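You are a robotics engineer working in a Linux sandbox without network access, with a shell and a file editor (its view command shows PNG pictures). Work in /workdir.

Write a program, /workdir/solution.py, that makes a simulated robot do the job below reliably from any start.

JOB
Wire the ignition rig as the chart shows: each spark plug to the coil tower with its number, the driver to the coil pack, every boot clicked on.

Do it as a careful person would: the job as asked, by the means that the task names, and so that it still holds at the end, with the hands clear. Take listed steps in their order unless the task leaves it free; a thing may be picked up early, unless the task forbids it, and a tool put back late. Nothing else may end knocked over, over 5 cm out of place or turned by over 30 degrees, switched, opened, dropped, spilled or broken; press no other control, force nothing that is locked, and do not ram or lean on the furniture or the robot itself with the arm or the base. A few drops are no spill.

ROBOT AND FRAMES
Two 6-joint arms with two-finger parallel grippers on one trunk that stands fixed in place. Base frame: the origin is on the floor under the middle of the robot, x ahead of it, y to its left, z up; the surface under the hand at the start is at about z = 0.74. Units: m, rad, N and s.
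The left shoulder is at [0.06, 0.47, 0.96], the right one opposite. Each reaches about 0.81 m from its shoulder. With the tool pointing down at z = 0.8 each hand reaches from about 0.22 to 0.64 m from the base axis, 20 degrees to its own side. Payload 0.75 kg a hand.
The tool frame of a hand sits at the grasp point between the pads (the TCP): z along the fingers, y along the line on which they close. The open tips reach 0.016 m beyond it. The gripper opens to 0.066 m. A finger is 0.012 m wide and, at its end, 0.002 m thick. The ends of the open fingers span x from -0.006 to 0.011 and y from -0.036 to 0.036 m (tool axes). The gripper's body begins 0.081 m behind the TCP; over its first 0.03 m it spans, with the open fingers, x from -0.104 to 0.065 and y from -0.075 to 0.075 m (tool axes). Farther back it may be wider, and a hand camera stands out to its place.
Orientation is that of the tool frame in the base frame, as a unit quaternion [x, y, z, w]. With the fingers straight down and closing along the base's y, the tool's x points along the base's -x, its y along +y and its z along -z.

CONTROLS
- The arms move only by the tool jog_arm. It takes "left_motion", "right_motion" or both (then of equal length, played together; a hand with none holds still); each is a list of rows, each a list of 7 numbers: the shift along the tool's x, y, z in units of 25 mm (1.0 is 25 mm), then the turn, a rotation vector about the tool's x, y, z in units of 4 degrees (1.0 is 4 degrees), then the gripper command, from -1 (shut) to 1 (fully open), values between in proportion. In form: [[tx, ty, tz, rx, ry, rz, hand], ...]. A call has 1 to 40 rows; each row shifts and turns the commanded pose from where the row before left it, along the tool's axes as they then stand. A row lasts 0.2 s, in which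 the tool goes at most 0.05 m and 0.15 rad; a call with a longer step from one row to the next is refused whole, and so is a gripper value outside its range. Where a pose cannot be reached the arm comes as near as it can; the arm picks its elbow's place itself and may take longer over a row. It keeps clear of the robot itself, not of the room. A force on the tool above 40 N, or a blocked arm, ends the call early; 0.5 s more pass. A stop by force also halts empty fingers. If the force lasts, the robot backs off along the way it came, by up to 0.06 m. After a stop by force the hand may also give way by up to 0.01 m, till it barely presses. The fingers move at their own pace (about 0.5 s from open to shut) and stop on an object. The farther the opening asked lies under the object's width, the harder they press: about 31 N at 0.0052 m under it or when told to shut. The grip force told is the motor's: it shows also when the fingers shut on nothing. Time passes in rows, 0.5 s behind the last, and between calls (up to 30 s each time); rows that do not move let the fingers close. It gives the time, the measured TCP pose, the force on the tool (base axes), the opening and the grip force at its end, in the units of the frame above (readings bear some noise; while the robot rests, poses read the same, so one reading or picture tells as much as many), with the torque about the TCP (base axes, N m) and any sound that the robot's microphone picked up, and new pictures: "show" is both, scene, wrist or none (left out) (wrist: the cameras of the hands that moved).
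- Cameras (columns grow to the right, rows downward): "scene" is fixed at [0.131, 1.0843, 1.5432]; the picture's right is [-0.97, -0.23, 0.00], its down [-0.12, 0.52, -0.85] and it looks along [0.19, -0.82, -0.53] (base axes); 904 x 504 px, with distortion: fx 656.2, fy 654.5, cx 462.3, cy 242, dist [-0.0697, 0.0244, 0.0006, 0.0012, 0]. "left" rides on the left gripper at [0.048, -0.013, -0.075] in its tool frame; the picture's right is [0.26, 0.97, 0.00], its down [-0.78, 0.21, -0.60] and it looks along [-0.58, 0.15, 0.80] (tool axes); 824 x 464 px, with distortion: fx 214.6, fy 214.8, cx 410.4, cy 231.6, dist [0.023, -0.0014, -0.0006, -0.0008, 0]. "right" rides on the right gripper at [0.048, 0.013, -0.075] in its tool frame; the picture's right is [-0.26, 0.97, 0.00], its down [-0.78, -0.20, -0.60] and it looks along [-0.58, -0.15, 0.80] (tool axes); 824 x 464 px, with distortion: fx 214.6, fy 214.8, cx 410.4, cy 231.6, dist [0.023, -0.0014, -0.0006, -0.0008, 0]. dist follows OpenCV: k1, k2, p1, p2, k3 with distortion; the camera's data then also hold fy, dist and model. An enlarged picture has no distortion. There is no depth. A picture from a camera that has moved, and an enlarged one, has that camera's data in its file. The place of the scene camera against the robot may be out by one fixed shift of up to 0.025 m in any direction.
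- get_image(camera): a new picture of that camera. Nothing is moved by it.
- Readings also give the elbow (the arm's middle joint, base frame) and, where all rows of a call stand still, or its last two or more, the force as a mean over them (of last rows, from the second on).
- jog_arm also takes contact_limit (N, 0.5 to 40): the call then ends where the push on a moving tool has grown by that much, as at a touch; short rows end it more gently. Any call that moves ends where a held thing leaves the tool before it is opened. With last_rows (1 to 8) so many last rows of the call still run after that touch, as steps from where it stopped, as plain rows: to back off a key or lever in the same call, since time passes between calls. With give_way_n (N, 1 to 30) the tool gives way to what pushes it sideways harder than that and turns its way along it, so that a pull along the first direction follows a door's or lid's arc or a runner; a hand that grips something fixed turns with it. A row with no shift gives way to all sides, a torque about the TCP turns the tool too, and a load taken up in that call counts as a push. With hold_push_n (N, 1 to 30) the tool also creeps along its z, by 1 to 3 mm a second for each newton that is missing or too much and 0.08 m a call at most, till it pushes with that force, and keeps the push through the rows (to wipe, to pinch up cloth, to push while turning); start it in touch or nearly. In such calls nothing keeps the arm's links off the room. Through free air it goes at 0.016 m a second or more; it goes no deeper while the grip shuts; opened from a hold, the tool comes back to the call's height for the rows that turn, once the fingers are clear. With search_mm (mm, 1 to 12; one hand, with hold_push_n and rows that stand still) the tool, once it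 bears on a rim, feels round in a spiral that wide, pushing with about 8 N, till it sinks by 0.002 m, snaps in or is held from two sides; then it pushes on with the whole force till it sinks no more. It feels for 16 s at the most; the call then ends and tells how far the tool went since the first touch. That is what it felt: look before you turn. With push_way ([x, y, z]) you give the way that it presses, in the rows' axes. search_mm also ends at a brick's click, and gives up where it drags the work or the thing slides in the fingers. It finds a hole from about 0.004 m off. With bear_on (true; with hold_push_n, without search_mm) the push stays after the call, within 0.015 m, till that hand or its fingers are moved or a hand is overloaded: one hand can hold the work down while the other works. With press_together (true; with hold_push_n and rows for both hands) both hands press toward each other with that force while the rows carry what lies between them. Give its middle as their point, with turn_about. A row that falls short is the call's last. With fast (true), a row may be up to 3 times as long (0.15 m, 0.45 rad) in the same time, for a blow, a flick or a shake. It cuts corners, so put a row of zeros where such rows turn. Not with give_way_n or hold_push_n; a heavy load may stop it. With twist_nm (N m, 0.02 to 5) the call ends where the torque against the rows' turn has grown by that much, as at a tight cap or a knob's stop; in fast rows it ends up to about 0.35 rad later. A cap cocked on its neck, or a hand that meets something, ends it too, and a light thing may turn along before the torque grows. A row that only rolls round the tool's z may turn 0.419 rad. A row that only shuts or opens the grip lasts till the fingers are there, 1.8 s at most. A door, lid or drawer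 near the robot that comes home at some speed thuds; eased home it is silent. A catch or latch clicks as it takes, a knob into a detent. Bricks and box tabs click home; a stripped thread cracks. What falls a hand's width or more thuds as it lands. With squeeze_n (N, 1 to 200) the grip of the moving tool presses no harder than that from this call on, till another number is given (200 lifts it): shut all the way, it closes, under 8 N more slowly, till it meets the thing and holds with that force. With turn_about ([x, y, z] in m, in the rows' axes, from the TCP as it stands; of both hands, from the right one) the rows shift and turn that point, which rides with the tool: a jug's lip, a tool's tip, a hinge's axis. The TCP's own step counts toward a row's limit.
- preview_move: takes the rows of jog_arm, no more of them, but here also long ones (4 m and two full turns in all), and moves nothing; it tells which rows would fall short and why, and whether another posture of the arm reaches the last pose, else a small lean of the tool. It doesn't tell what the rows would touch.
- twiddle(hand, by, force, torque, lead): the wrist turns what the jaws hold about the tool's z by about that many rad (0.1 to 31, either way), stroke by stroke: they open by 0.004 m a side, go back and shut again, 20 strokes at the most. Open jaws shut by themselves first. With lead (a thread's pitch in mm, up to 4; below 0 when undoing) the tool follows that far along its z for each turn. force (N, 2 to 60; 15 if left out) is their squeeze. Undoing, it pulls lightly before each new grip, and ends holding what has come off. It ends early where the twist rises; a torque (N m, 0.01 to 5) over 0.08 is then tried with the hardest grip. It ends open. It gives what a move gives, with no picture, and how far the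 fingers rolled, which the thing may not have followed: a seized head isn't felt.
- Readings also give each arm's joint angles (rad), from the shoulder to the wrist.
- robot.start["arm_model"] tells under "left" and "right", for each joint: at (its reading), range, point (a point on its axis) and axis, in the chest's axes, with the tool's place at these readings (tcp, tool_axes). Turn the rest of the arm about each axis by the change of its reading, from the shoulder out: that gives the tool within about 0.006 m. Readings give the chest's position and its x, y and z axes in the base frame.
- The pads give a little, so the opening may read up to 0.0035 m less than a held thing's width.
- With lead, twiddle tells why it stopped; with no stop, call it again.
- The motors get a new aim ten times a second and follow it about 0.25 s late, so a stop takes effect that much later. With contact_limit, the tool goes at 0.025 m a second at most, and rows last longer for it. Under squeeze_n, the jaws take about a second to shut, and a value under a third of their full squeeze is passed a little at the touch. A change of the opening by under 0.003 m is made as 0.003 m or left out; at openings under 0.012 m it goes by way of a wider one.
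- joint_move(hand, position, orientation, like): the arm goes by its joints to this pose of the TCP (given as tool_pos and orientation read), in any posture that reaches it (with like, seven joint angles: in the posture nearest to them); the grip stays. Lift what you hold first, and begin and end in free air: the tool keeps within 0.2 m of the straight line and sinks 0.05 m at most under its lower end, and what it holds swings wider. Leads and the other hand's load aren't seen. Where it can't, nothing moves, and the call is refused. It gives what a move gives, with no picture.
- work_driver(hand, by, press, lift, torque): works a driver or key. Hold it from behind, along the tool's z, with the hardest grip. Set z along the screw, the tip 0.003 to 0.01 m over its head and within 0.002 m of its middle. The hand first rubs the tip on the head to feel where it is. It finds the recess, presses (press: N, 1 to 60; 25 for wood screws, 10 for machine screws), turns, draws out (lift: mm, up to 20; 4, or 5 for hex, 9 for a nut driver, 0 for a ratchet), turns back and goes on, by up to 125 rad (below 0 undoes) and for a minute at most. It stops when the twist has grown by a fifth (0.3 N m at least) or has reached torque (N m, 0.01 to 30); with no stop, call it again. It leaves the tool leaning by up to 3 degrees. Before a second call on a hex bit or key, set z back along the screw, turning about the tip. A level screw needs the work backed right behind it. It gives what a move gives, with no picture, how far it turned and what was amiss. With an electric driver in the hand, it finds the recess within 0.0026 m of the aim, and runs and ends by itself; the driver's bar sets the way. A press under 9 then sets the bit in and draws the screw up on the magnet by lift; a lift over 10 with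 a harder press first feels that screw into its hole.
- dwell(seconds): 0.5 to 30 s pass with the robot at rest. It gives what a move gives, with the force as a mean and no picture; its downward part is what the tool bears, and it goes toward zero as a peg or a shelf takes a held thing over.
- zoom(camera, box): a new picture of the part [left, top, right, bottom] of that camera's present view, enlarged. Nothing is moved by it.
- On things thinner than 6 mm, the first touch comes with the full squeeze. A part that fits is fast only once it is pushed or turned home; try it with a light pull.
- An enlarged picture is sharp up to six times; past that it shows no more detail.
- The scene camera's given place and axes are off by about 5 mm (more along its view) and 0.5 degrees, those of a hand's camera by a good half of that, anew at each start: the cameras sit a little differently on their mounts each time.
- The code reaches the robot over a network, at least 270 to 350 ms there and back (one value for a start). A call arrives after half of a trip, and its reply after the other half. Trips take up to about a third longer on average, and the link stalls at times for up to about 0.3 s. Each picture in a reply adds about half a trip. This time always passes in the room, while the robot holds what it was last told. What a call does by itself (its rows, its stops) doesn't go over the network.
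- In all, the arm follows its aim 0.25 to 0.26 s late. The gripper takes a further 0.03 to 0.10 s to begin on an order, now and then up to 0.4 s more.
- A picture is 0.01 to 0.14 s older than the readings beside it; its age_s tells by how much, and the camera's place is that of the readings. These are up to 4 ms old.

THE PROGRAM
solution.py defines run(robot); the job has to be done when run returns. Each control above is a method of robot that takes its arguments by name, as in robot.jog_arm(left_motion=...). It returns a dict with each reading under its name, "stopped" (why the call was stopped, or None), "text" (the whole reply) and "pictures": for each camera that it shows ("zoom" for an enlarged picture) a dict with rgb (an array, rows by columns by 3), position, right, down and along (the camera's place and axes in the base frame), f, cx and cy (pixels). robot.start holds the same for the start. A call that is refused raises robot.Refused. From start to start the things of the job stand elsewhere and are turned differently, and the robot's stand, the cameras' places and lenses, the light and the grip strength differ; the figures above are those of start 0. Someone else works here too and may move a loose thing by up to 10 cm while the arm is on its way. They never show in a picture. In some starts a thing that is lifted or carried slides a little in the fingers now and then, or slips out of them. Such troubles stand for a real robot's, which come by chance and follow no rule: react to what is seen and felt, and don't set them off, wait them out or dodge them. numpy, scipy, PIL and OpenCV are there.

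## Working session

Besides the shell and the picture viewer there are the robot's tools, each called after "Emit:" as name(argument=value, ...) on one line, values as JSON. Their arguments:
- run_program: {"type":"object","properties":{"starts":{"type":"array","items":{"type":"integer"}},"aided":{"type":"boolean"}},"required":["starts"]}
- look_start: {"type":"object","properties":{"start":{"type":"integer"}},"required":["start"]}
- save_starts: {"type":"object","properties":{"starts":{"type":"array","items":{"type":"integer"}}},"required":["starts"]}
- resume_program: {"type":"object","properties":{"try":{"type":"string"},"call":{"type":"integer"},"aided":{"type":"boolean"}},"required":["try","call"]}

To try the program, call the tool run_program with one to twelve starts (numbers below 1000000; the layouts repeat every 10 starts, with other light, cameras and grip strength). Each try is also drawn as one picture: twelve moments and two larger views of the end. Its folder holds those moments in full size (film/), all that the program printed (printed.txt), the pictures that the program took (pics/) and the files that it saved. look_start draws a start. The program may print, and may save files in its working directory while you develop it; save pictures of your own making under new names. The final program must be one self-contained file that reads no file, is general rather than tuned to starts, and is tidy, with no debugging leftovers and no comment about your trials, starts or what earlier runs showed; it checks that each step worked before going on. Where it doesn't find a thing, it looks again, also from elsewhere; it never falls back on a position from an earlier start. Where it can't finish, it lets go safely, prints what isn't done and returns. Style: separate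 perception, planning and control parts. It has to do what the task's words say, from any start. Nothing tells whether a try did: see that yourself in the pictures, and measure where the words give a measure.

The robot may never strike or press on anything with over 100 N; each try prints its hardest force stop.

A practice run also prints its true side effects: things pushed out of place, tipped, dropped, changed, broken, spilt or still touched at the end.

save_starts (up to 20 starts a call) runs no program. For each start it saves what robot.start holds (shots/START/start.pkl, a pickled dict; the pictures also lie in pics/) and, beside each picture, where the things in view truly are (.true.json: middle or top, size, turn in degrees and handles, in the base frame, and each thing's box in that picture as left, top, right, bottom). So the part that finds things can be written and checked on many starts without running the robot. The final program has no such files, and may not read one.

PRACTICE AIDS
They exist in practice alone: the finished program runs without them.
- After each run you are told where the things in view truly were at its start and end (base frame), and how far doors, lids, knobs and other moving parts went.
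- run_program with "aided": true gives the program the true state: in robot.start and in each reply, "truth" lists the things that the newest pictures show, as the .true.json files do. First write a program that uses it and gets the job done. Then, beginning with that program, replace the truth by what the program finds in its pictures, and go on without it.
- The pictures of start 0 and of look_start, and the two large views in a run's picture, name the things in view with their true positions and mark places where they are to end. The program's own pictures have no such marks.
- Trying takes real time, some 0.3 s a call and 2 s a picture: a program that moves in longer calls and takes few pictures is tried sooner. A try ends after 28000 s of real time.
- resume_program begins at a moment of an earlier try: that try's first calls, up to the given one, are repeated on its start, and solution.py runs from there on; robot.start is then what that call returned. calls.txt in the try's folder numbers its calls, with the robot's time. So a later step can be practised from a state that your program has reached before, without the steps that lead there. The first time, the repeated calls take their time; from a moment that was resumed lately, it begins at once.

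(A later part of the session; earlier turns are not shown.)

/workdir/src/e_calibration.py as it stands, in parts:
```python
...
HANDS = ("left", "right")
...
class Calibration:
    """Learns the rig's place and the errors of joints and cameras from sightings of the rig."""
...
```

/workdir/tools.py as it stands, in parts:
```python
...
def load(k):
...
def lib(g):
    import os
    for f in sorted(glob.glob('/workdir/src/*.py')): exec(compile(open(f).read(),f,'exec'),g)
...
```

```bash
cd /workdir && cat src/c_models.py src/d_fitting.py src/e_calibration.py
```

```text
# ======================================================================================
# Shapes of the parts
# ======================================================================================
# The rig's frame has its origin at the tip of the leftmost coil tower, x along the posts
# into the rig, y to the left and z up. A boot's frame has its origin in the middle of
# the mouth and x pointing out of it.

POST_Y = np.array([0.31, 0.24, 0.17, 0.10, 0.0, -0.042, -0.084, -0.126, -0.174, -0.30])
PLUGS, TOWERS, COIL_IN, DRIVER = (0, 1, 2, 3), (4, 5, 6, 7), 8, 9
TIPS = np.outer(POST_Y, Y)
BRASS, BRASS_RADIUS = TIPS + 0.0015 * X, 0.003
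STEM_LENGTH = 0.016
BENCH_Z, BENCH_FRONT = -0.050, -0.297
ENGINE_FACE, COIL_FACE, COIL_TOP = 0.0502, 0.0342, 0.038
SEAT_DEPTH = 0.0147
DRIVER_BOX = np.array([(0.034, -0.347, BENCH_Z), (0.125, -0.253, 0.040)])
RIG_BOXES = np.array([DRIVER_BOX,
                      [(0.0305, -0.38, BENCH_Z), (0.19, 0.39, -0.044)],    # base plate
                      [(COIL_FACE, -0.205, BENCH_Z), (0.12, 0.03, COIL_TOP)],
                      [(ENGINE_FACE, 0.055, BENCH_Z), (0.17, 0.355, 0.042)],
                      [(0.066, 0.065, 0.042), (0.15, 0.345, 0.065)],       # engine cover
                      [(0.19, -0.8, BENCH_Z), (0.5, 0.8, 0.6)]])           # chart and back wall
LIGHT, DARK, BLUE, YELLOW = range(4)


@dataclass(frozen=True)
class LeadKind:
    name: str
    channel: int
    wire_radius: float
    wire_length: float
    profile: tuple  # a boot's (x, radius) at its tail, neck, shoulder and mouth

    @property
    def boot_radius(self):
        return self.profile[-1][1]

    @property
    def span(self):
        """From mouth to mouth when the lead lies straight."""
        return self.wire_length + 2 * BOOT_LENGTH


BOOT_LENGTH, BARREL_MIDDLE = 0.046, 0.0165
PLUG_LEAD = LeadKind("blue", BLUE, 0.0033, 0.50,
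                     ((-0.0458, 0.0043), (-0.0406, 0.005), (-0.033, 0.00925), (0.0, 0.00925)))
DRIVER_LEAD = LeadKind("yellow", YELLOW, 0.0028, 0.28,
                       ((-0.046, 0.0035), (-0.041, 0.0042), (-0.033, 0.0113), (0.0, 0.0113)))


def kind_for(post):
    return DRIVER_LEAD if post in (COIL_IN, DRIVER) else PLUG_LEAD


def label_centre(post):
    return TIPS[post] + ((ENGINE_FACE, 0, 0.0266) if post in PLUGS else (COIL_FACE, 0, 0.0228))


def top_label_centre(post):
    return TIPS[post] + (0.0528, 0, COIL_TOP)


def edge_rows(points, tangents, outward, channel):
    """Outline samples, a row each: point, tangent, way out of the bright side, channel."""
    points = np.atleast_2d(points)
    wide = lambda v: np.broadcast_to(v, points.shape)
    return np.c_[points, wide(tangents), wide(outward), np.full(len(points), channel)]


def straight_edge(start, end, outward, channel, count):
    start, end = np.asarray(start, float), np.asarray(end, float)
    share = (np.arange(count)[:, None] + 0.5) / count
    return edge_rows(start + share * (end - start), unit(end - start), outward, channel)


def rectangle_edges(centre, half_a, half_b, along_a=5, along_b=5):
    sides = [(half_a, half_b, along_b), (-half_a, half_b, along_b),
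             (half_b, half_a, along_a), (-half_b, half_a, along_a)]
    return np.vstack([straight_edge(centre + out - run, centre + out + run, unit(out), LIGHT, count)
                      for out, run, count in sides])


def flank_edges(start, end, eye, channel, count):
    """The two outline lines of a cone about x between two (x, radius) pairs."""
    slope = (end[1] - start[1]) / (end[0] - start[0])
    cosine = (start[1] + slope * (eye[0] - start[0])) / max(np.hypot(eye[1], eye[2]), 1e-9)
    if abs(cosine) > 0.98:
        return np.zeros((0, 10))
    rows = []
    for side in (1, -1):
        angle = np.arctan2(eye[2], eye[1]) + side * np.arccos(cosine)
        out = np.cos(angle) * Y + np.sin(angle) * Z
        rows.append(straight_edge(start[0] * X + start[1] * out, end[0] * X + end[1] * out,
                                  unit(out - slope * X), channel, count))
    return np.vstack(rows)


def flat_rig_edges():
    rows = [rectangle_edges(label_centre(p), 0.010 * Y, 0.010 * Z) for p in PLUGS]
    rows += [rectangle_edges(label_centre(p), 0.0092 * Y, 0.0083 * Z) for p in TOWERS]
    rows += [rectangle_edges(top_label_centre(p), 0.0114 * X, 0.0112 * Y) for p in TOWERS]
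    for post, y, z in ((COIL_IN, 0.0069, 0.0227), (DRIVER, 0.0062, 0.0243)):  # the letters I
        rows.append(rectangle_edges(TIPS[post] + (COIL_FACE, y, z), 0.0014 * Y, 0.0066 * Z, 1, 4))
    for post, y, z, out in ((COIL_IN, 0.0031, 0.0227, Y), (COIL_IN, -0.0083, 0.0227, -Y),
                            (DRIVER, 0.0349, 0.0243, Y), (DRIVER, 0.0212, 0.0243, Y),
                            (DRIVER, -0.0104, 0.0243, Y), (DRIVER, -0.0231, 0.0243, Y)):
        middle = TIPS[post] + (COIL_FACE, y, z)  # upright strokes of the other letters
        rows.append(straight_edge(middle - 0.006 * Z, middle + 0.006 * Z, out, LIGHT, 4))
    rows.append(straight_edge((0.0305, -0.37, BENCH_Z), (0.0305, 0.38, BENCH_Z), -X, DARK, 40))
    return np.vstack(rows)


FLAT_RIG_EDGES = flat_rig_edges()


def rig_outline(eye):
    rows = [FLAT_RIG_EDGES]
    for posts, parts in ((PLUGS, ((0.007, 0.014, 0.005), (0.017, 0.035, 0.007))),
                         ((COIL_IN, DRIVER), ((0.007, 0.014, 0.007), (0.017, 0.033, 0.013)))):
        for post, (near, far, radius) in itertools.product(posts, parts):
            flanks = flank_edges((near, radius), (far, radius), eye - TIPS[post], LIGHT,
                                 round((far - near) / 0.003))
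            flanks[:, :3] += TIPS[post]
            rows.append(flanks)
    return np.vstack(rows)


def boot_outline(kind, eye):
    """The silhouette of a boot, without what its own wire covers, and the rim of its tail."""
    profile = np.array(kind.profile)
    rows = [flank_edges(a, b, eye, kind.channel, round(norm(b - a) / 0.0016))
            for a, b in zip(profile[:-1], profile[1:])]
    angles = np.linspace(0, 2 * np.pi, 48, endpoint=False)
    out = np.outer(np.cos(angles), Y) + np.outer(np.sin(angles), Z)
    for (x, radius), way in ((profile[3], X), (profile[2], -X)):
        points, tangents = x * X + radius * out, np.cross(X, out)
        normals = unit(np.cross(tangents, points - eye))
        normals *= np.sign(np.sum(normals * (out + way), axis=1))[:, None]
        rows.append(edge_rows(points, tangents, normals, kind.channel)[normals @ way > 0])
    rows = np.vstack(rows)
    beside = rows[:, :3] + 0.0002 * rows[:, 6:9]
    ray = beside[:, None] + unit(beside - eye)[:, None] * np.linspace(-0.04, 0.04, 41)[:, None]
    radius = np.interp(ray[..., 0], profile[:, 0], profile[:, 1], left=kind.wire_radius, right=0.0)
    rim = edge_rows(profile[0, 0] * X + profile[0, 1] * out, np.cross(X, out), -out, kind.channel)
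    to_eye = unit(eye - rim[:, :3])
    return np.vstack([rows[~(norm(ray[..., 1:]) < radius).any(axis=1)],
                      rim[(np.sum(to_eye * out, axis=1) > 0.2) & (to_eye[:, 0] < -0.3)][::2]])


# ======================================================================================
# Perception: fitting known shapes to a picture
# ======================================================================================


def sample(image, pixels):
    """Bilinear values of an image at pixels of any shape."""
    flat = np.asarray(pixels, np.float32).reshape(-1, 2)
    grid = np.zeros((-(-len(flat) // 1024) * 1024 + 1024, 2), np.float32)
    grid[:len(flat)] = flat
    values = cv2.remap(image, grid.reshape(-1, 1024, 2), None, cv2.INTER_LINEAR)
    return values.reshape(-1, *image.shape[2:])[:len(flat)].reshape(np.shape(pixels)[:-1] + image.shape[2:])


class Colours:
    """The colour channels of a view in which the parts stand out."""

    def __init__(self, view):
        self.view = view
        self.r, self.g, self.b = cv2.split(cv2.GaussianBlur(view.rgb.astype(np.float32), (0, 0), 0.9))
        self.light = (self.r + self.g + self.b) / 3
        self.gradients = {}

    def gradient(self, channel):
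        if channel not in self.gradients:
            plane = {LIGHT: self.light, DARK: -self.light, BLUE: np.maximum(self.b - self.r, 0),
                     YELLOW: np.maximum(np.minimum(self.r, self.g) - self.b, 0)}[channel]
            self.gradients[channel] = np.dstack([cv2.Scharr(plane, cv2.CV_32F, 1, 0),
                                                 cv2.Scharr(plane, cv2.CV_32F, 0, 1)]) / 32
        return self.gradients[channel]

    def mask(self, channel):
        r, g, b = self.r, self.g, self.b
        if channel == BLUE:
            return (b - r > 0.36 * b + 6) & (b - g > 0.2 * b + 2)
        return (g - b > 0.38 * g + 6) & (g > 0.68 * r) & (r > 0.8 * g)

    def brass_spots(self):
        """Middles and radii of the small round brass-coloured spots."""
        mask = ((self.r - self.b > 0.45 * self.r + 5) & (self.g > 0.5 * self.r)
                & (self.g < 1.05 * self.r) & (self.r > 28))
        mask = cv2.morphologyEx(mask.astype(np.uint8), cv2.MORPH_CLOSE, np.ones((3, 3)))
        spots = []
        for contour in cv2.findContours(mask, cv2.RETR_EXTERNAL, cv2.CHAIN_APPROX_SIMPLE)[0]:
            hull = cv2.convexHull(contour)
            moments, radius = cv2.moments(hull), cv2.minEnclosingCircle(hull)[1]
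            if moments["m00"] > max(6.0, 0.55 * np.pi * radius ** 2):
                spots.append([moments["m10"] / moments["m00"], moments["m01"] / moments["m00"],
                              np.sqrt(moments["m00"] / np.pi) + 0.4])
        spots = np.array(spots).reshape(-1, 3)
        return spots[self.view.inside(spots[:, :2], spots[:, 2:] + 1)]

    def edge_offsets(self, pixels, normals, channels, reach):
        """How far along each normal the matching edge lies; nan where there is none."""
        span = int(np.ceil(reach.max())) + 1
        steps = np.arange(-span, span + 1.0)
        lines = pixels[:, None] + normals[:, None] * steps[:, None]
        fall, across = np.zeros((2, *lines.shape[:2]))
        for channel in np.unique(channels):
            chosen = channels == channel
            side = normals[chosen, None] @ [[0, 1], [-1, 0]]
            slope = sum(sample(self.gradient(channel), lines[chosen] + k * side) for k in (-1.5, 0, 1.5)) / 3
            fall[chosen] = -np.sum(slope * normals[chosen, None], axis=2)
            across[chosen] = np.abs(np.sum(slope * side, axis=2))
        peak = (fall >= np.roll(fall, 1, 1)) & (fall > np.roll(fall, -1, 1)) & (across < 0.45 * fall)
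        peak &= (fall > 1.5 + 0.025 * sample(self.light, lines)) & (np.abs(steps) <= reach[:, None])
        peak &= self.view.inside(lines, 3)
        merit = peak * np.sqrt(np.abs(fall)) * np.exp(-0.7 * (steps / reach[:, None]) ** 2)
        row, best = np.arange(len(pixels)), merit.argmax(axis=1).clip(1, len(steps) - 2)
        before, at, after = (fall[row, best + k] for k in (-1, 0, 1))
        fine = 0.5 * (before - after) / np.minimum(before - 2 * at + after, -1e-6)
        return np.where(merit.max(axis=1) > 0, steps[best] + fine, np.nan)


@dataclass
class Fit:
    x: np.ndarray            # the fitted numbers
    information: np.ndarray  # what the picture alone says about them
    pull: np.ndarray         # information @ x of the picture alone
    outline: np.ndarray      # the outline samples in view
    matched: np.ndarray      # which of them lie on an edge
    spots: int               # how many point marks agree
    surprise: float          # squared distance from the expected, in sigmas


def pixel_slopes(view, placing, x, points):
    """Pixels of model points and their derivatives by the fitted numbers."""
    pixels = view.pixels(placing(x)(points))
    moved = [view.pixels(placing(x + 1e-5 * step)(points)) for step in np.eye(len(x))]
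    return pixels, (np.stack(moved, axis=-1) - pixels[..., None]) / 1e-5


def fit_shape(colours, placing, outline_of, x, spread, reaches, marks=None):
    """Fit a shape's outline to the picture's edges.

    placing(x) is the shape's frame in the camera's, with x expected at zero within the
    covariance spread. Edges are sought within each of the reaches (metres) in turn.
    marks are model points with the pixels at which they were seen.
    """
    view, prior = colours.view, np.linalg.inv(spread)
    mark_points, mark_pixels = marks if marks is not None else (np.zeros((0, 3)), np.zeros((0, 2)))
    for reach in reaches:
        place = placing(x)
        outline = outline_of(place)
        local = place(outline[:, :3])
        outline = outline[view.inside(view.pixels(local), 3) & (local[:, 2] > 0.02)]
        if len(outline) < 6:
            return None
        points = outline[:, :3]
        pixels, scale = view.pixels(place(points)), view.f / place(points)[:, 2]
        normals = unit(view.pixels(place(points + 1e-4 * outline[:, 3:6])) - pixels) @ [[0, 1], [-1, 0]]
        outward = view.pixels(place(points + 1e-4 * outline[:, 6:9])) - pixels
        normals *= np.where(np.sum(normals * outward, axis=1) < 0, -1, 1)[:, None]
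        window = np.maximum(reach * scale, 2.5)
        offsets = colours.edge_offsets(pixels, normals, outline[:, 9].astype(int), window)
        found = np.isfinite(offsets)
        targets = pixels + normals * np.nan_to_num(offsets)[:, None]
        noise = np.hypot(0.6, 0.00015 * scale)
        mark_noise = np.hypot(0.5, 0.0002 * view.f / place(mark_points)[:, 2])
        for softness in (1.0, 0.6, 0.35, 0.25):
            now, slopes = pixel_slopes(view, placing, x, np.vstack([points, mark_points]))
            miss = np.sum((targets - now[:len(points)]) * normals, axis=1)
            mark_miss = mark_pixels - now[len(points):]
            weight = found / (1 + (miss / np.maximum(softness * window, noise)) ** 2) ** 2 / noise ** 2
            mark_weight = 1 / (1 + (norm(mark_miss) / (12 * softness * mark_noise)) ** 2) / mark_noise ** 2
            rows = np.vstack([np.einsum("ni,nij->nj", normals, slopes[:len(points)]),
                              slopes[len(points):].reshape(-1, len(x))])
            weighted = rows.T * np.r_[weight, np.repeat(mark_weight, 2)]
            information = weighted @ rows
            pull = weighted @ np.r_[miss, mark_miss.ravel()] + information @ x
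            x = np.linalg.solve(information + prior, pull)
    return Fit(x, information, pull, outline, found & (np.abs(miss) < 1.6 * noise),
               int(np.sum(norm(mark_miss) < 4 * mark_noise)), float(x @ prior @ x))


def pair_brass_tips(colours, placing, spread):
    """The likeliest ways to pair brass spots with posts, each with its fitted numbers."""
    view, spots, zero = colours.view, colours.brass_spots(), np.zeros(len(spread))
    expected, slopes = pixel_slopes(view, placing, zero, BRASS)
    depth = placing(zero)(BRASS)[:, 2]
    radius = BRASS_RADIUS * view.f / np.maximum(depth, 0.02)
    fitting = (np.abs(np.log(spots[:, 2] / (radius[:, None] + 0.3))) < 0.4) & (depth[:, None] > 0.03)
    noise = np.eye(2) * (1.5 + 0.35 * radius[:, None, None]) ** 2

    def grow(first):
        x, cover, pairs, merit, free = zero, spread, [], 0.0, fitting.copy()
        while free.any():
            miss = spots[:, :2] - (expected + slopes @ x)[:, None]
            inverse = np.linalg.inv(slopes @ cover @ slopes.transpose(0, 2, 1) + noise)
            cost = np.where(free, np.einsum("psi,pij,psj->ps", miss, inverse, miss), np.inf)
            post, spot = np.unravel_index(cost.argmin(), cost.shape) if pairs else first
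            if cost[post, spot] > 14:
                break
            gain = cover @ slopes[post].T @ inverse[post]
            x, cover = x + gain @ miss[post, spot], cover - gain @ slopes[post] @ cover
            pairs.append((int(post), int(spot)))
            merit += 14 - cost[post, spot]
            free[post], free[:, spot] = False, False
        return tuple(sorted(pairs)), (merit, x)

    def settle(pairs):
        points, pixels = BRASS[[p for p, _ in pairs]], spots[[s for _, s in pairs], :2]
        x, prior = ways[pairs][1], np.linalg.inv(spread)
        for _ in range(4):
            now, rows = pixel_slopes(view, placing, x, points)
            rows = rows.reshape(-1, len(x))
            x = x + np.linalg.solve(rows.T @ rows + prior, rows.T @ (pixels - now).ravel() - prior @ x)
        return x, (points, pixels)

    ways = dict(grow(first) for first in zip(*np.nonzero(fitting)))
    best = sorted((pairs for pairs in ways if pairs), key=lambda pairs: -ways[pairs][0])
    return [settle(pairs) for pairs in best[:5]]


def fit_rig(colours, placing, spread):
    """Find the rig near where placing expects it; None unless the picture bears it out."""
    outline_of = lambda place: rig_outline(place.inv().p)
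    starts = pair_brass_tips(colours, placing, spread) + [(np.zeros(len(spread)), None)]
    fits = [fit_shape(colours, placing, outline_of, x, spread, (0.005, 0.003, 0.0015, 0.0007), marks)
            for x, marks in starts]
    merit = lambda fit: fit.matched.sum() + 6 * fit.spots - fit.surprise
    best = max((fit for fit in fits if fit), key=merit, default=None)
    return best if best and merit(best) >= 20 else None


# ======================================================================================
# Perception: where the rig, the hands and the cameras truly are
# ======================================================================================

HANDS = ("left", "right")
SIDE = {"left": 1, "right": -1}


def read_tool(reply, hand):
    return Frame(Rotation.from_quat(reply[hand + "_orientation"]).as_matrix(), reply[hand + "_tool_pos"])


def carried(lever):
    """How a shift and turn about one point moves a frame that lies at lever from it."""
    return np.block([[np.eye(3), np.cross(lever, np.eye(3))], [np.zeros((3, 3)), np.eye(3)]])


class Calibration:
    """Learns the rig's place and the errors of joints and cameras from sightings of the rig."""

    ARM_SIGMA = ([0.002] * 3 + [0.003] * 3                  # seat of the shoulder
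                 + [0.025] * 3 + [0.08] * 3                 # zero of each joint
                 + [0.015] * 2                              # sag of shoulder and elbow
                 + [0.0025] * 3 + [0.005] * 3)              # seat of the hand camera
    PARTS = {"rig": slice(0, 4), "scene": slice(4, 10), "left": slice(10, 30), "right": slice(30, 50)}
    SIGMA = np.array([0.04, 0.04, 0.012, 0.12] + [0.016] * 3 + [0.009] * 3 + ARM_SIGMA * 2)
    LEFT_OVER = np.diag([0.0005] * 3 + [0.003] * 3) ** 2

    def __init__(self, start):
        chest = Frame(np.array(start["chest axes"], float).T, start["chest position"])
        self.kinematics = {h: Kinematics(start["arm_model"][h], chest) for h in HANDS}
        self.mounts = {h: self.kinematics[h].tool.inv() @ View(start["pictures"][h]).frame for h in HANDS}
        self.scene = View(start["pictures"]["scene"]).frame
        self.begin(Frame())

    def begin(self, rough_rig):
        self.rough_rig, self.sightings = rough_rig, []
        self.values, self.cover = np.zeros(len(self.SIGMA)), np.diag(self.SIGMA ** 2)

    @property
    def rig(self):
        return self.rough_rig.moved(self.values[:3], Z * self.values[3])

    def mount(self, hand):
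        errors = self.values[self.PARTS[hand]]
        return self.mounts[hand].moved(errors[14:17], errors[17:20])

    def _seat(self, hand):
        errors, shoulder = self.values[self.PARTS[hand]], Frame(p=self.kinematics[hand].points[1])
        return shoulder.moved(errors[:3], errors[3:6]) @ shoulder.inv()

    @staticmethod
    def _sag(q):
        """Rough shares of the arm's weight on shoulder and elbow, as columns by joint."""
        sag = np.zeros((6, 2))
        sag[1, 0], sag[2, 1] = np.sin(q[1]) - 0.6, np.sin(q[1] + q[2]) - 0.9
        return sag

    def true_joints(self, hand, q):
        errors = self.values[self.PARTS[hand]]
        return q + errors[6:12] + self._sag(q) @ errors[12:14]

    def tool(self, hand, q):
        """The tool's true frame, in the rig's, at these joint readings."""
        return self.rig.inv() @ self._seat(hand) @ self.kinematics[hand].forward(self.true_joints(hand, q))

    def joints(self, hand, tool):
        """The joint readings at which the tool truly has this frame, or None."""
        goal, kinematics = self._seat(hand).inv() @ self.rig @ tool, self.kinematics[hand]
        rough = kinematics.usual_posture(goal)
        true = None if rough is None else kinematics.inverse(goal, rough)
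        if true is None:
            return None
        q = 2 * true - self.true_joints(hand, true)
        return q + true - self.true_joints(hand, q)

    def camera(self, name, q):
        """A camera's true frame in the rig's."""
        if name == "scene":
            errors = self.values[self.PARTS[name]]
            return self.rig.inv() @ self.scene.moved(errors[:3], errors[3:])
        return self.tool(name, q) @ self.mount(name)

    def _slopes(self, name, q):
        rig = self.rig
        eye = rig(self.camera(name, q).p)
        slopes = np.zeros((6, len(self.values)))
        slopes[:, :4] = -carried(eye - rig.p)[:, [0, 1, 2, 5]]
        if name == "scene":
            slopes[:, self.PARTS[name]] = np.eye(6)
        else:
            tool, jacobian = self.kinematics[name].jacobian(self.true_joints(name, q))
            joints = carried(eye - tool.p) @ jacobian
            slopes[:, self.PARTS[name]] = np.hstack([carried(eye - self.kinematics[name].points[1]), joints,
                                                     joints @ self._sag(q), np.kron(np.eye(2), tool.R)])
        return np.kron(np.eye(2), rig.R.T) @ slopes

    def sight(self, name, q, colours):
        """Fit the rig in a picture and learn from it; gives the camera's frame or None."""
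        expected, slopes = self.camera(name, q), self._slopes(name, q)
        spread = slopes @ self.cover @ slopes.T + 4 * self.LEFT_OVER
        fit = fit_rig(colours, lambda x: expected.moved(x[:3], x[3:]).inv(), spread)
        if fit is None or fit.surprise > 40:
            return None
        seen = expected.moved(fit.x[:3], fit.x[3:])
        if fit.matched.sum() >= 60 and fit.spots >= 1:
            weight = np.linalg.inv(np.linalg.inv(fit.information / 9 + np.eye(6)) + self.LEFT_OVER)
            self.sightings.append((name, q, seen, weight))
            self._solve()
        return seen

    def _solve(self):
        for _ in range(3):
            normal, pull = np.diag(self.SIGMA ** -2.0), -self.values / self.SIGMA ** 2
            for name, q, seen, weight in self.sightings:
                slopes, miss = self._slopes(name, q), self.camera(name, q).to(seen)
                normal, pull = normal + slopes.T @ weight @ slopes, pull + slopes.T @ weight @ miss
            self.cover = np.linalg.inv(normal)
            self.values = self.values + self.cover @ pull

    def sightings_by(self, name):
        return sum(sighting[0] == name for sighting in self.sightings)


def rough_rig_frame(view, bench_z):
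    """The rig's frame as the red engine cover shows it, or None."""
    colours = Colours(view)
    red = (colours.r > 1.8 * colours.g + 8) & (colours.r > 1.8 * colours.b + 8)
    red = cv2.morphologyEx(red.astype(np.uint8), cv2.MORPH_CLOSE, np.ones((7, 7)))
    count, labels = cv2.connectedComponents(red)
    for label in np.argsort(-np.bincount(labels.ravel())[1:])[:5] + 1:
        pixels = np.argwhere(labels == label)[:, ::-1]
        points = view.on_level(pixels, bench_z + 0.108)[:, :2]
        corners = cv2.boxPoints(cv2.minAreaRect((points * 1000).astype(np.float32))) / 1000
        short, long = sorted((corners[1] - corners[0], corners[2] - corners[1]), key=norm)
        if 0.22 < norm(long) < 0.33 and 0.04 < norm(short) < 0.12:
            left = np.r_[unit(long) * np.sign(long[1]), 0]
            cover = Frame(np.column_stack([np.cross(left, Z), left, Z]), [*corners.mean(axis=0), bench_z])
            return cover @ Frame(p=(-0.108, -0.205, -BENCH_Z))
    return None
```

```bash
cd /workdir && cat src/f_boots.py src/n_looking.py devlog.py devtail.py tools.py build.sh
```

```text
# ======================================================================================
# Perception: boots
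# ======================================================================================


@dataclass(eq=False)
class Boot:
    kind: LeadKind
    mouth: np.ndarray
    axis: np.ndarray
    match: float = 1.0  # the share of its outline that was seen

    @property
    def middle(self):
        """The middle of the barrel."""
        return self.mouth - BARREL_MIDDLE * self.axis

    def frame(self, up=Z):
        side = unit(np.cross(up, self.axis))
        return Frame(np.column_stack([self.axis, side, np.cross(self.axis, side)]), self.mouth)

    @property
    def post(self):
        """The post that it sits on, or None."""
        post = int(np.abs(POST_Y - self.mouth[1]).argmin())
        near = norm(self.mouth[1:] - TIPS[post, 1:]) < 0.007 and self.mouth[0] > 0.002
        return post if near and self.axis[0] > 0.9 else None

    def seen_from(self, frame):
        """The same boot in the axes of that frame."""
        return Boot(self.kind, frame.inv()(self.mouth), self.axis @ frame.R, self.match)


def fit_boot(colours, guess, reach=0.003):
    """The boot near a guess, as its outline in the picture shows it."""
    to_camera, kind = colours.view.frame.inv(), guess.kind
    ray = unit(guess.middle - colours.view.frame.p)
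    spread = np.diag([0.003] * 3 + [0.05] * 3) ** 2
    spread[:3, :3] += 0.008 ** 2 * np.outer(ray, ray)
    for reaches in ((reach, 0.7 * reach, 0.002, 0.0012), (0.002, 0.001, 0.0006)):
        expected = guess.frame(-ray)
        fit = fit_shape(colours, lambda x: to_camera @ expected.moved(x[:3], x[3:]),
                        lambda place: boot_outline(kind, place.inv().p), np.zeros(6), spread, reaches)
        if fit is None:
            return Boot(kind, guess.mouth, guess.axis, 0.0)
        found = expected.moved(fit.x[:3], fit.x[3:])
        whole = len(boot_outline(kind, (to_camera @ found).inv().p))
        guess = Boot(kind, found.p, found.R[:, 0], fit.matched.sum() / whole)
    return guess


def behind_driver(eye, points):
    """Whether the driver's blue box lies on the line of sight to each point."""
    shares = (DRIVER_BOX[:, None] - eye) / (points - eye + 1e-9)
    enters, leaves = shares.min(axis=0).max(axis=1), shares.max(axis=0).min(axis=1)
    return np.maximum(enters, 0) < np.minimum(leaves, 1)


def boot_guesses(colours, kind, level):
    """Level boots that fit the coloured areas of a picture, the best first."""
    view, radius = colours.view, kind.boot_radius
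    mask = colours.mask(kind.channel).astype(np.uint8)
    depth = cv2.distanceTransform(mask, cv2.DIST_L2, 5)
    points = view.on_level(np.argwhere(depth > 2)[:, ::-1], level)
    thickness = depth[depth > 2] / view.scale(points) / radius
    points = points[(thickness > 0.65) & (thickness < 2.2) & (points[:, 0] < 0.19) & (norm(points) < 0.9)]
    points = points[np.unique(np.rint(points[:, :2] / 0.0025), axis=0, return_index=True)[1]]
    points = points[~behind_driver(view.frame.p, points)]
    if not len(points):
        return []
    along = np.arange(-0.044, 0, 0.006)
    wide, arc = np.interp(along, *np.array(kind.profile).T), np.radians(np.arange(-70, 71, 14))
    inner = [(x, k * w, 0) for x, w in zip(along, wide) for k in (-0.75, 0, 0.75)]
    inner += [(-0.002, 0.8 * radius * np.sin(a), 0.8 * radius * np.cos(a)) for a in arc[::2]]
    outer = [(x, k * (w + 0.0025), 0) for x, w in zip(along, wide) for k in (-1, 1)]
    outer += [(0.003, 1.15 * radius * np.sin(a), 1.15 * radius * np.cos(a)) for a in arc]
    rays, soft = unit(points - view.frame.p), cv2.GaussianBlur(mask.astype(np.float32), (0, 0), 1.0)
    axes, scores = [rot(Z * yaw) @ X for yaw in np.radians(np.arange(0, 360, 7.5))], []
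    for axis in axes:
        side = unit(np.cross(rays, axis))
        beyond = np.cross(side, axis) * np.sign(rays @ axis)[:, None]
        basis = np.stack([np.broadcast_to(axis, side.shape), side, beyond], axis=1)
        mouths = points[:, None] + BARREL_MIDDLE * axis
        inside, outside = (sample(soft, view.project(mouths + np.array(probe) @ basis)).mean(axis=1)
                           for probe in (inner, outer))
        scores.append(1 - 2.5 * (1 - inside) - outside)
    scores, guesses = np.array(scores), []
    while scores.max() > 0.35 and len(guesses) < 24:
        turn, place = np.unravel_index(scores.argmax(), scores.shape)
        guesses.append(Boot(kind, points[place] + BARREL_MIDDLE * axes[turn], axes[turn]))
        scores[np.ix_(np.array(axes) @ axes[turn] > 0, norm(points - points[place]) < 0.014)] = 0
    return guesses


def distinct(boots):
    """Of boots found in the same place, the one that was seen best."""
    kept = []
    for boot in sorted(boots, key=lambda boot: -boot.match):
        if all(norm((boot.middle - other.middle)[:2]) > 0.014 for other in kept):
            kept.append(boot)
    return kept


def find_boots(colours, kind, level=None):
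    """The boots of a kind that lie on or near a level; the bench if none is given."""
    level = BENCH_Z + kind.boot_radius if level is None else level
    boots = [fit_boot(colours, guess) for guess in boot_guesses(colours, kind, level)]
    return distinct([boot for boot in boots if boot.match > 0.56])


def lead_points(colours, without=None):
    """Where on the bench a picture shows leads, leaving out one boot and the start of its wire."""
    view, mask = colours.view, (colours.mask(BLUE) | colours.mask(YELLOW)).astype(np.uint8)
    if without is not None:
        ring = np.array([rot(X * angle) @ Y for angle in np.linspace(0, 2 * np.pi, 24)])
        rings = [without.frame()(x * X + (radius + 0.0004) * ring)
                 for x, radius in ((-0.085, 0.007), *without.kind.profile)]
        for pair in zip(rings, rings[1:]):
            cv2.fillConvexPoly(mask, cv2.convexHull(np.rint(view.project(np.vstack(pair))).astype(np.int32)), 0)
        mask = cv2.distanceTransform(mask, cv2.DIST_L2, 5) > 0.0018 * view.scale(without.middle)
    points = view.on_level(np.argwhere(mask)[:, ::-1], BENCH_Z + PLUG_LEAD.wire_radius)
    grid = 0.003 if without is None else 0.001
    return points[np.unique(np.rint(points[:, :2] / grid), axis=0, return_index=True)[1]]


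class Bench:
    """What a survey found: the boots, and the points that leads cover."""

    def __init__(self, boots, clutter):
        self.boots, self.clutter = boots, cKDTree(clutter)

    def free(self, kind=None):
        return [boot for boot in self.boots if boot.post is None and kind in (None, boot.kind)]

    def on_post(self, post):
        return next((boot for boot in self.boots if boot.post == post), None)


def placed_from_afar(boot, eye):
    """A far boot's size tells its distance poorly: set it on its post or on the bench."""
    for tip in TIPS:
        mouth = eye + (boot.mouth - eye) * eye[2] / (eye[2] - boot.mouth[2])
        if (boot.axis[0] > 0.9 and abs(boot.mouth[2]) < 0.028 and abs(mouth[1] - tip[1]) < 0.006
                and 0.002 < mouth[0] < 0.024):
            return Boot(boot.kind, mouth, boot.axis, boot.match)
    middle, level = eye + 0.975 * (boot.middle - eye), BENCH_Z + boot.kind.boot_radius
    if middle[2] > level + 0.018:
        return Boot(boot.kind, middle + BARREL_MIDDLE * boot.axis, boot.axis, boot.match)
    middle, axis = eye + (middle - eye) * (level - eye[2]) / (middle[2] - eye[2]), unit(boot.axis * (1, 1, 0))
    return Boot(boot.kind, middle + BARREL_MIDDLE * axis, axis, boot.match)


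# ======================================================================================
# Perception: the numbers on plugs and towers
# ======================================================================================


class Labels:
    """Keeps the sharpest picture of each number, and matches plugs with towers by them."""

    def __init__(self):
        self.digits = {}

    def collect(self, view):
        light = view.rgb.astype(np.float32).mean(axis=2)
        places = [(post, label_centre(post), Z, 0.0085 if post in PLUGS else 0.0073) for post in PLUGS + TOWERS]
        places += [(post, top_label_centre(post), X, 0.0098) for post in TOWERS]
        across, upward = np.meshgrid(*[np.linspace(1, -1, 48)] * 2)
        for post, centre, up, half in places:
            pixels = view.project(centre + half * (across[..., None] * Y + upward[..., None] * up))
            sharpness = np.linalg.svd([pixels[0, -1] - pixels[0, 0], pixels[-1, 0] - pixels[0, 0]])[1][-1]
            if view.inside(pixels).all() and sharpness > self.digits.get(post, (14,))[0]:
                digit = self.cut_out(sample(light, pixels))
                if digit is not None:
                    self.digits[post] = sharpness, digit

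    @staticmethod
    def cut_out(patch):
        """The dark figure on a light label, brought to one size; None if anything covers it."""
        ink = (1 - patch / max(np.percentile(patch, 80), 1.0)).clip(0, 1)
        rows, columns = np.nonzero(ink > 0.5)
        if not 0.06 < len(rows) / ink.size < 0.4 or (ink[:, [1, -2]] > 0.5).any() or np.ptp(rows) < 24:
            return None
        steps = np.linspace(-0.5, 0.5, 24) * np.ptp(rows)
        grid = np.dstack(np.meshgrid(columns.mean() + 0.8 * steps, (rows.min() + rows.max()) / 2 + steps))
        digit = cv2.GaussianBlur(sample(ink.astype(np.float32), grid), (0, 0), 1.0).ravel()
        return unit(digit - digit.mean())

    def missing(self):
        return [post for post in PLUGS + TOWERS if post not in self.digits]

    def tower_of_plug(self):
        """For each plug the tower with the same number; None unless all are clear."""
        if self.missing():
            return None
        alike = np.array([[self.digits[plug][1] @ self.digits[tower][1] for tower in TOWERS] for plug in PLUGS])
        best = alike.argmax(axis=1)
        if len(set(best)) < len(PLUGS) or alike.max(axis=1).min() < 0.7:
            return None
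        return {plug: TOWERS[choice] for plug, choice in zip(PLUGS, best)}


# ======================================================================================
# Control: looking round
# ======================================================================================

START_BENCH_Z = 0.74


def find_rig(link, calibration, arms, cameras):
    """Find the rig roughly, with the scene camera or else with a hand's."""
    for x, y, z in ((0.34, 0.58, 0.92), (0.36, 0.25, 1.12), (0.30, 0.45, 1.05), (0.42, 0.15, 1.05)):
        calibration.begin(Frame())
        move_together({arm: [Frame(DOWN, (0.36, 0.35 * arm.side, 1.02)), Frame(DOWN, (x, y * arm.side, z))]
                       for arm in arms.values()})
        for name in ("scene", "left"):
            rough = rough_rig_frame(View(link.call("get_image", camera=name)["pictures"][name]), START_BENCH_Z)
            if rough is not None:
                calibration.begin(rough)
                if cameras.sight_rig(name, TIPS, 0.06) is not None:
                    return
    raise StepFailed("the rig was not found")


def calibrate(arm, cameras):
    """Sight the rig from several sides till the hand is where it is reckoned to be."""
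    side, middle = arm.side, 0.01 + 0.12 * arm.side
    stations = [((-0.07, 0.0, 0.22), (0, 0, 0)), ((-0.06, -0.06, 0.12), (30, 0, -20)),
                ((-0.06, 0.12, 0.12), (20, -35, 0)), ((-0.03, 0.06, 0.14), (0, 70, 0)),
                ((-0.05, 0.10, 0.09), (28, 0, 0))]
    arm.move(resting(side, 0.22))
    for turn, ((x, y, z), (pitch, yaw, roll)) in enumerate(stations * 3):
        place = np.array([x, middle + y * side, z]) + turn // len(stations) * np.array([-0.01, 0.03 * side, 0.02])
        arm.move(arm.nearest(Frame(leaning(pitch, yaw * side, roll * side), place)), rest=1)
        span = (place[2] + 0.04) * Y
        view = cameras.sight_rig(arm.hand, place[1] * Y + [span, -span, (0.05, 0, 0.04), (0.03, 0, BENCH_Z)])
        close, arm.trim = view is not None and norm(arm.trim[:3]) < 0.002, np.zeros(6)
        if close and turn >= len(stations) - 1 and arm.calibration.sightings_by(arm.hand) >= 5:
            return arm.move(resting(side))
    raise StepFailed(f"the {arm.hand} hand's camera did not make out the rig")


def read_numbers(arms, cameras):
    """Which tower belongs to which plug."""
    for height in (0.07, 0.10, 0.05):
        pairs = cameras.labels.tower_of_plug()
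        if pairs:
            return pairs
        if not cameras.labels.missing():
            cameras.labels = Labels()
        for arm, posts in ((arms["left"], PLUGS), (arms["right"], TOWERS)):
            for post in posts:
                if post in cameras.labels.missing():
                    station = Frame(leaning(30, 0, -20 * arm.side), TIPS[post] + (-0.03, 0.02 * arm.side, height))
                    arm.move(arm.nearest(station), rest=1)
                    cameras.sight_rig(arm.hand, around_post(post))
            arm.trim = np.zeros(6)
            arm.move(resting(arm.side))
    raise StepFailed("the numbers on the rig were not read")


def survey(arms, cameras, shift=0.0):
    """All boots that these arms see from above, each on its side of the bench."""
    to_rig, boots, clutter = cameras.calibration.rig.inv(), [], []
    for arm in arms:
        arm.opening, arm.trim = FULL_OPENING, np.zeros(6)
    for pitch, x, strip in ((-3, 0.315, (0.16, 0.47)), (10, 0.385, (0.33, 0.64))):
        move_together({arm: [to_rig @ Frame(leaning(pitch, -15 * arm.side), (x, (0.27 + shift) * arm.side, 1.15))]
                       for arm in arms}, 0.04, rest=1)
        for arm in arms:
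            corners = [(x, y * arm.side, START_BENCH_Z) for x in strip for y in (-0.05, 0.58)]
            colours = Colours(cameras.look(arm.hand, to_rig(corners)))
            boots += [placed_from_afar(boot, colours.view.frame.p)
                      for kind in (PLUG_LEAD, DRIVER_LEAD) for boot in find_boots(colours, kind)]
            clutter.append(lead_points(colours))
    return Bench(distinct(boots), np.vstack(clutter))
import pickle as _pk
class _Logged:
    def __init__(s, robot):
        s._r=robot; s.start=robot.start; s.Refused=robot.Refused; s._f=open('log.pkl','wb'); s.n=0; s._put('start',{},robot.start)
    def _put(s,name,kw,r):
        d={k:v for k,v in r.items() if k!='pictures'}
        d['pictures']={c:{k:v for k,v in p.items() if k!='rgb'} for c,p in (r.get('pictures') or {}).items()}
        _pk.dump((s.n,name,kw,d),s._f); s._f.flush()
        if r.get('heard'): _note('HEARD',r['heard'])
    def __getattr__(s,name):
        def call(**kw):
            r=getattr(s._r,name)(**kw); s.n+=1; s._put(name,kw,r); return r
        return call

# ---- dev tracing ----
np.set_printoptions(precision=1,suppress=True,linewidth=250)
_tr=None; _R=None; _depth=[0]
def _s(v):
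    if isinstance(v,Boot): return f"<{v.kind.name[0]} {np.round(v.mouth*1e3,1)} {np.round(v.axis*57.3).astype(int)} {v.match:.2f}>"
    if isinstance(v,Arm): return v.hand
    if isinstance(v,Grip): return f"G({v.pitch},{v.roll},{v.turn},{v.behind_mouth*1e3:.0f},{v.aside*1e3:.0f})"
    if isinstance(v,Bench): return ''.join('\n          '+_s(b)+f' {b.post}' for b in sorted(v.boots,key=lambda b:-b.mouth[1]))
    if isinstance(v,(list,tuple)): return '['+' '.join(_s(x) for x in v)+']' if len(v)<9 else '..'
    if isinstance(v,(bool,np.bool_,int,str,type(None))): return str(v)
    if isinstance(v,float): return f'{v:.4f}'
    return ''
def _note(*a): print(_R.n,' '*_depth[0],*a,file=_tr,flush=True)
def _wrap(holder,name,before=True,after=None):
    f=holder[name] if isinstance(holder,dict) else getattr(holder,name)
    def g(*a,**k):
        if before: _note(name,*[x for x in map(_s,a) if x])
        _depth[0]+=1
        try: r=f(*a,**k)
        except StepFailed as e:
            if not getattr(e,'seen',0): e.seen=1; _note('FAILED',e)
            raise
        finally: _depth[0]-=1
        t=after(r,*a) if after else None
        if t: _note(name,'->',t)
        return r
    holder.__setitem__(name,g) if isinstance(holder,dict) else setattr(holder,name,g)
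_g=globals(); _push=[False]
for _n in('lay_down','grasp','see_post','follower','newcomer'): _wrap(_g,_n,True,lambda r,*a:_s(r))
for _n in('survey','look_at_boot','seating_roll','next_pair'): _wrap(_g,_n,False,lambda r,*a:_s(r))
_wrap(_g,'choose_grip',False,lambda r,*a:_s(r) if len(a[2])>5 else None)
_wrap(_g,'seat')
_wrap(_g,'feel_and_see_held',False,lambda r,arm,c:f'{r} {_s(arm.held)} w={arm.width}')
_wrap(Cameras,'sight_rig',False,lambda r,c,name,*a:f'{r is not None} {c.arms[name].trim*1e3 if name in c.arms else ""} {len(c.calibration.sightings)}')
for _n in('begin_plug_lead','finish_lead','begin_driver_lead','take','take_other_end','carry','recover','put_away','check_post','draw_driver_lead'): _wrap(Job,_n)
_ph=push_home
def push_home(arm,post,frame_at):
    _push[0]=(arm,post,[]); c=arm.link.clicks; r=_ph(arm,post,frame_at); S=np.array(_push[0][2]); _push[0]=False
    _note('PUSH',post,'click' if arm.link.clicks>c else 'NOCLICK',f'steps {len(S)} depth {r*1e3:.1f} push {S[:,0].max():.0f} reading {S[:,1].max():.0f} off {S[:,2].max()*1e3:.1f} q',arm.q); return r
def _sent(r,aims,*a):
    if _push[0]:
        arm,post,S=_push[0]; b=arm.carried; g=arm.give_per_newton(X)[[0,3,4]]; f=g@(arm.aim-arm.q)[[0,3,4]]/(g@g); S.append((f,norm(arm.force),norm((b.mouth-TIPS[post])[1:])))
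        return f'~ {(b.mouth-TIPS[post])*1e3} {b.axis[1:]*57.3} {arm.force} {(arm.aim-arm.q)*1e3} {f:.1f} {r}'
    if r: return 'STOP '+r
    for arm in aims:
        if np.abs(arm.aim-arm.q).max()>.06: return f'BIGLAG {arm.hand} {(arm.aim-arm.q)*1e3} {arm.q} {arm.force}'
_wrap(_g,'send',False,_sent)
_lk=Cameras.look
def _look(self,name,*a,**k):
    v=_lk(self,name,*a,**k); _pk.dump((_R.n,v.frame.R,v.frame.p,*((self.calibration.mount(name).R,self.calibration.mount(name).p) if name in self.arms else (None,None))),_fr); _fr.flush(); return v
Cameras.look=_look
_run=run
def run(robot):
    global _tr,_R,_fr
    _tr=open('trace.txt','w'); _fr=open('frames.pkl','wb'); _R=_Logged(robot); _run(_R)
import cv2, numpy as np
def sheet(ims, cols, out, scale=1.0):
    ims=[cv2.imread(i) if isinstance(i,str) else i for i in ims]
    ims=[cv2.resize(i,None,fx=scale,fy=scale,interpolation=cv2.INTER_AREA if scale<1 else cv2.INTER_CUBIC) if scale!=1 else i for i in ims]
    h=max(i.shape[0] for i in ims); w=max(i.shape[1] for i in ims)
    rows=(len(ims)+cols-1)//cols
    S=np.zeros((rows*h,cols*w,3),np.uint8)
    for k,i in enumerate(ims):
        r,c=divmod(k,cols); S[r*h:r*h+i.shape[0],c*w:c*w+i.shape[1]]=i
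    cv2.imwrite(out,S)
import pickle,glob
def rundir(k):
    k=str(k).split(':')
    return sorted(glob.glob(f'/workdir/runs/{int(k[0]):03d}_'+('*start'+k[1] if len(k)>1 else '*')))[0]
class Pic(dict):
    def __missing__(s,k):
        if k=='rgb' and 'png' in s: return cv2.imread(s['png'])[...,::-1].copy()
        if k=='rgb': return cv2.imdecode(np.frombuffer(s['jpg'],np.uint8),1)[...,::-1].copy()
        raise KeyError(k)
def load(k):
    out=[]
    with open(rundir(k)+'/log.pkl','rb') as f:
        while True:
            try: e=pickle.load(f)
            except Exception: break
            e[3]['pictures']={c:Pic(p) for c,p in e[3]['pictures'].items()}
            out.append(e)
    for c in('zoom','scene','left','right'):
        fs=sorted(glob.glob(rundir(k)+f'/pics/*_{c}.png'),key=lambda f:int(f.split('/')[-1].split('_')[0])); ps=[e[3]['pictures'][c] for e in out if c in e[3]['pictures']]
        if len(fs)==len(ps):
            for f,p in zip(fs,ps): p['png']=f
    return out
np.set_printoptions(precision=2,suppress=True,linewidth=200)
def lib(g):
    import os
    for f in sorted(glob.glob('/workdir/src/*.py')): exec(compile(open(f).read(),f,'exec'),g)
def draw_fit(view,place,fit,im=None):
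    im=view.rgb[...,::-1].copy() if im is None else im
    if fit:
        for p,m in zip(view.pixels(place(fit.outline[:,:3])),fit.matched): cv2.circle(im,(int(p[0]*8),int(p[1]*8)),12,(0,255,0) if m else (0,0,255),-1,cv2.LINE_AA,3)
    return im
def pics(L,lo=0,hi=10**9):
    out=[]
    for n,name,kw,r in L:
        if lo<=n<=hi:
            for c,p in r['pictures'].items():
                im=p['rgb'][...,::-1].copy(); cv2.putText(im,f"{n} {kw.get('camera',c)}",(6,30),0,1,(0,0,255),2); out.append(im)
    return out
class Replay:
    """feeds a logged run back to the program (open loop)"""
    class Refused(Exception): pass
    def __init__(s,k):
        s.L=load(k); s.n=0; s.start=s.L[0][3]
    def __getattr__(s,name):
        def call(**kw):
            s.n+=1; e=s.L[s.n]; assert e[1]==name,(s.n,e[1],name); return e[3]
        return call
#!/bin/sh
# dev build (with tracing); "build.sh final" for the clean one
cd /workdir
if [ "$1" = final ]; then cat src/*.py > solution.py; else cat devlog.py src/*.py devtail.py > solution.py; echo "Job.MOST_SETBACKS=${1:-6}" >> solution.py; fi
python -c "import solution"
```

```bash
cd /workdir && cat > t20.py <<'E'
from tools import *
lib(globals())
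L=load(7); st=L[0][3]; cal=Calibration(st)
for h in HANDS:
    k=cal.kinematics[h]; print(h, k.upright[2].round(2), k.upright[1].round(3), k.limits.round(2), k.upright[0].R.round(2))
E
python t20.py
```

```text
left [[ 0.  0. -1.]
 [-0.  1.  0.]
 [-0.  1. -0.]
 [ 0. -0. -1.]
 [-0.  1. -0.]
 [-0. -0. -1.]] [[0.06 0.47 0.91]
 [0.06 0.47 0.96]
 [0.12 0.47 1.26]
 [0.12 0.47 1.46]
 [0.12 0.47 1.56]
 [0.12 0.47 1.66]] [[-3.05  3.05]
 [-1.82  1.22]
 [ 0.03  3.11]
 [-3.05  3.05]
 [-1.83  2.2 ]
 [-3.05  3.05]] [[ 1.  0. -0.]
 [-0.  1.  0.]
 [ 0. -0.  1.]]
right [[ 0.  0.  1.]
 [ 0.  1.  0.]
 [ 0.  1.  0.]
 [ 0.  0.  1.]
 [-0.  1.  0.]
 [-0. -0.  1.]] [[ 0.06 -0.47  0.91]
 [ 0.06 -0.47  0.96]
 [ 0.12 -0.47  1.26]
 [ 0.12 -0.47  1.46]
 [ 0.12 -0.47  1.56]
 [ 0.12 -0.47  1.66]] [[-3.05  3.05]
 [-1.82  1.22]
 [ 0.03  3.11]
 [-3.05  3.05]
 [-1.83  2.2 ]
 [-3.05  3.05]] [[ 1. -0. -0.]
 [ 0.  1. -0.]
 [ 0.  0.  1.]]
```

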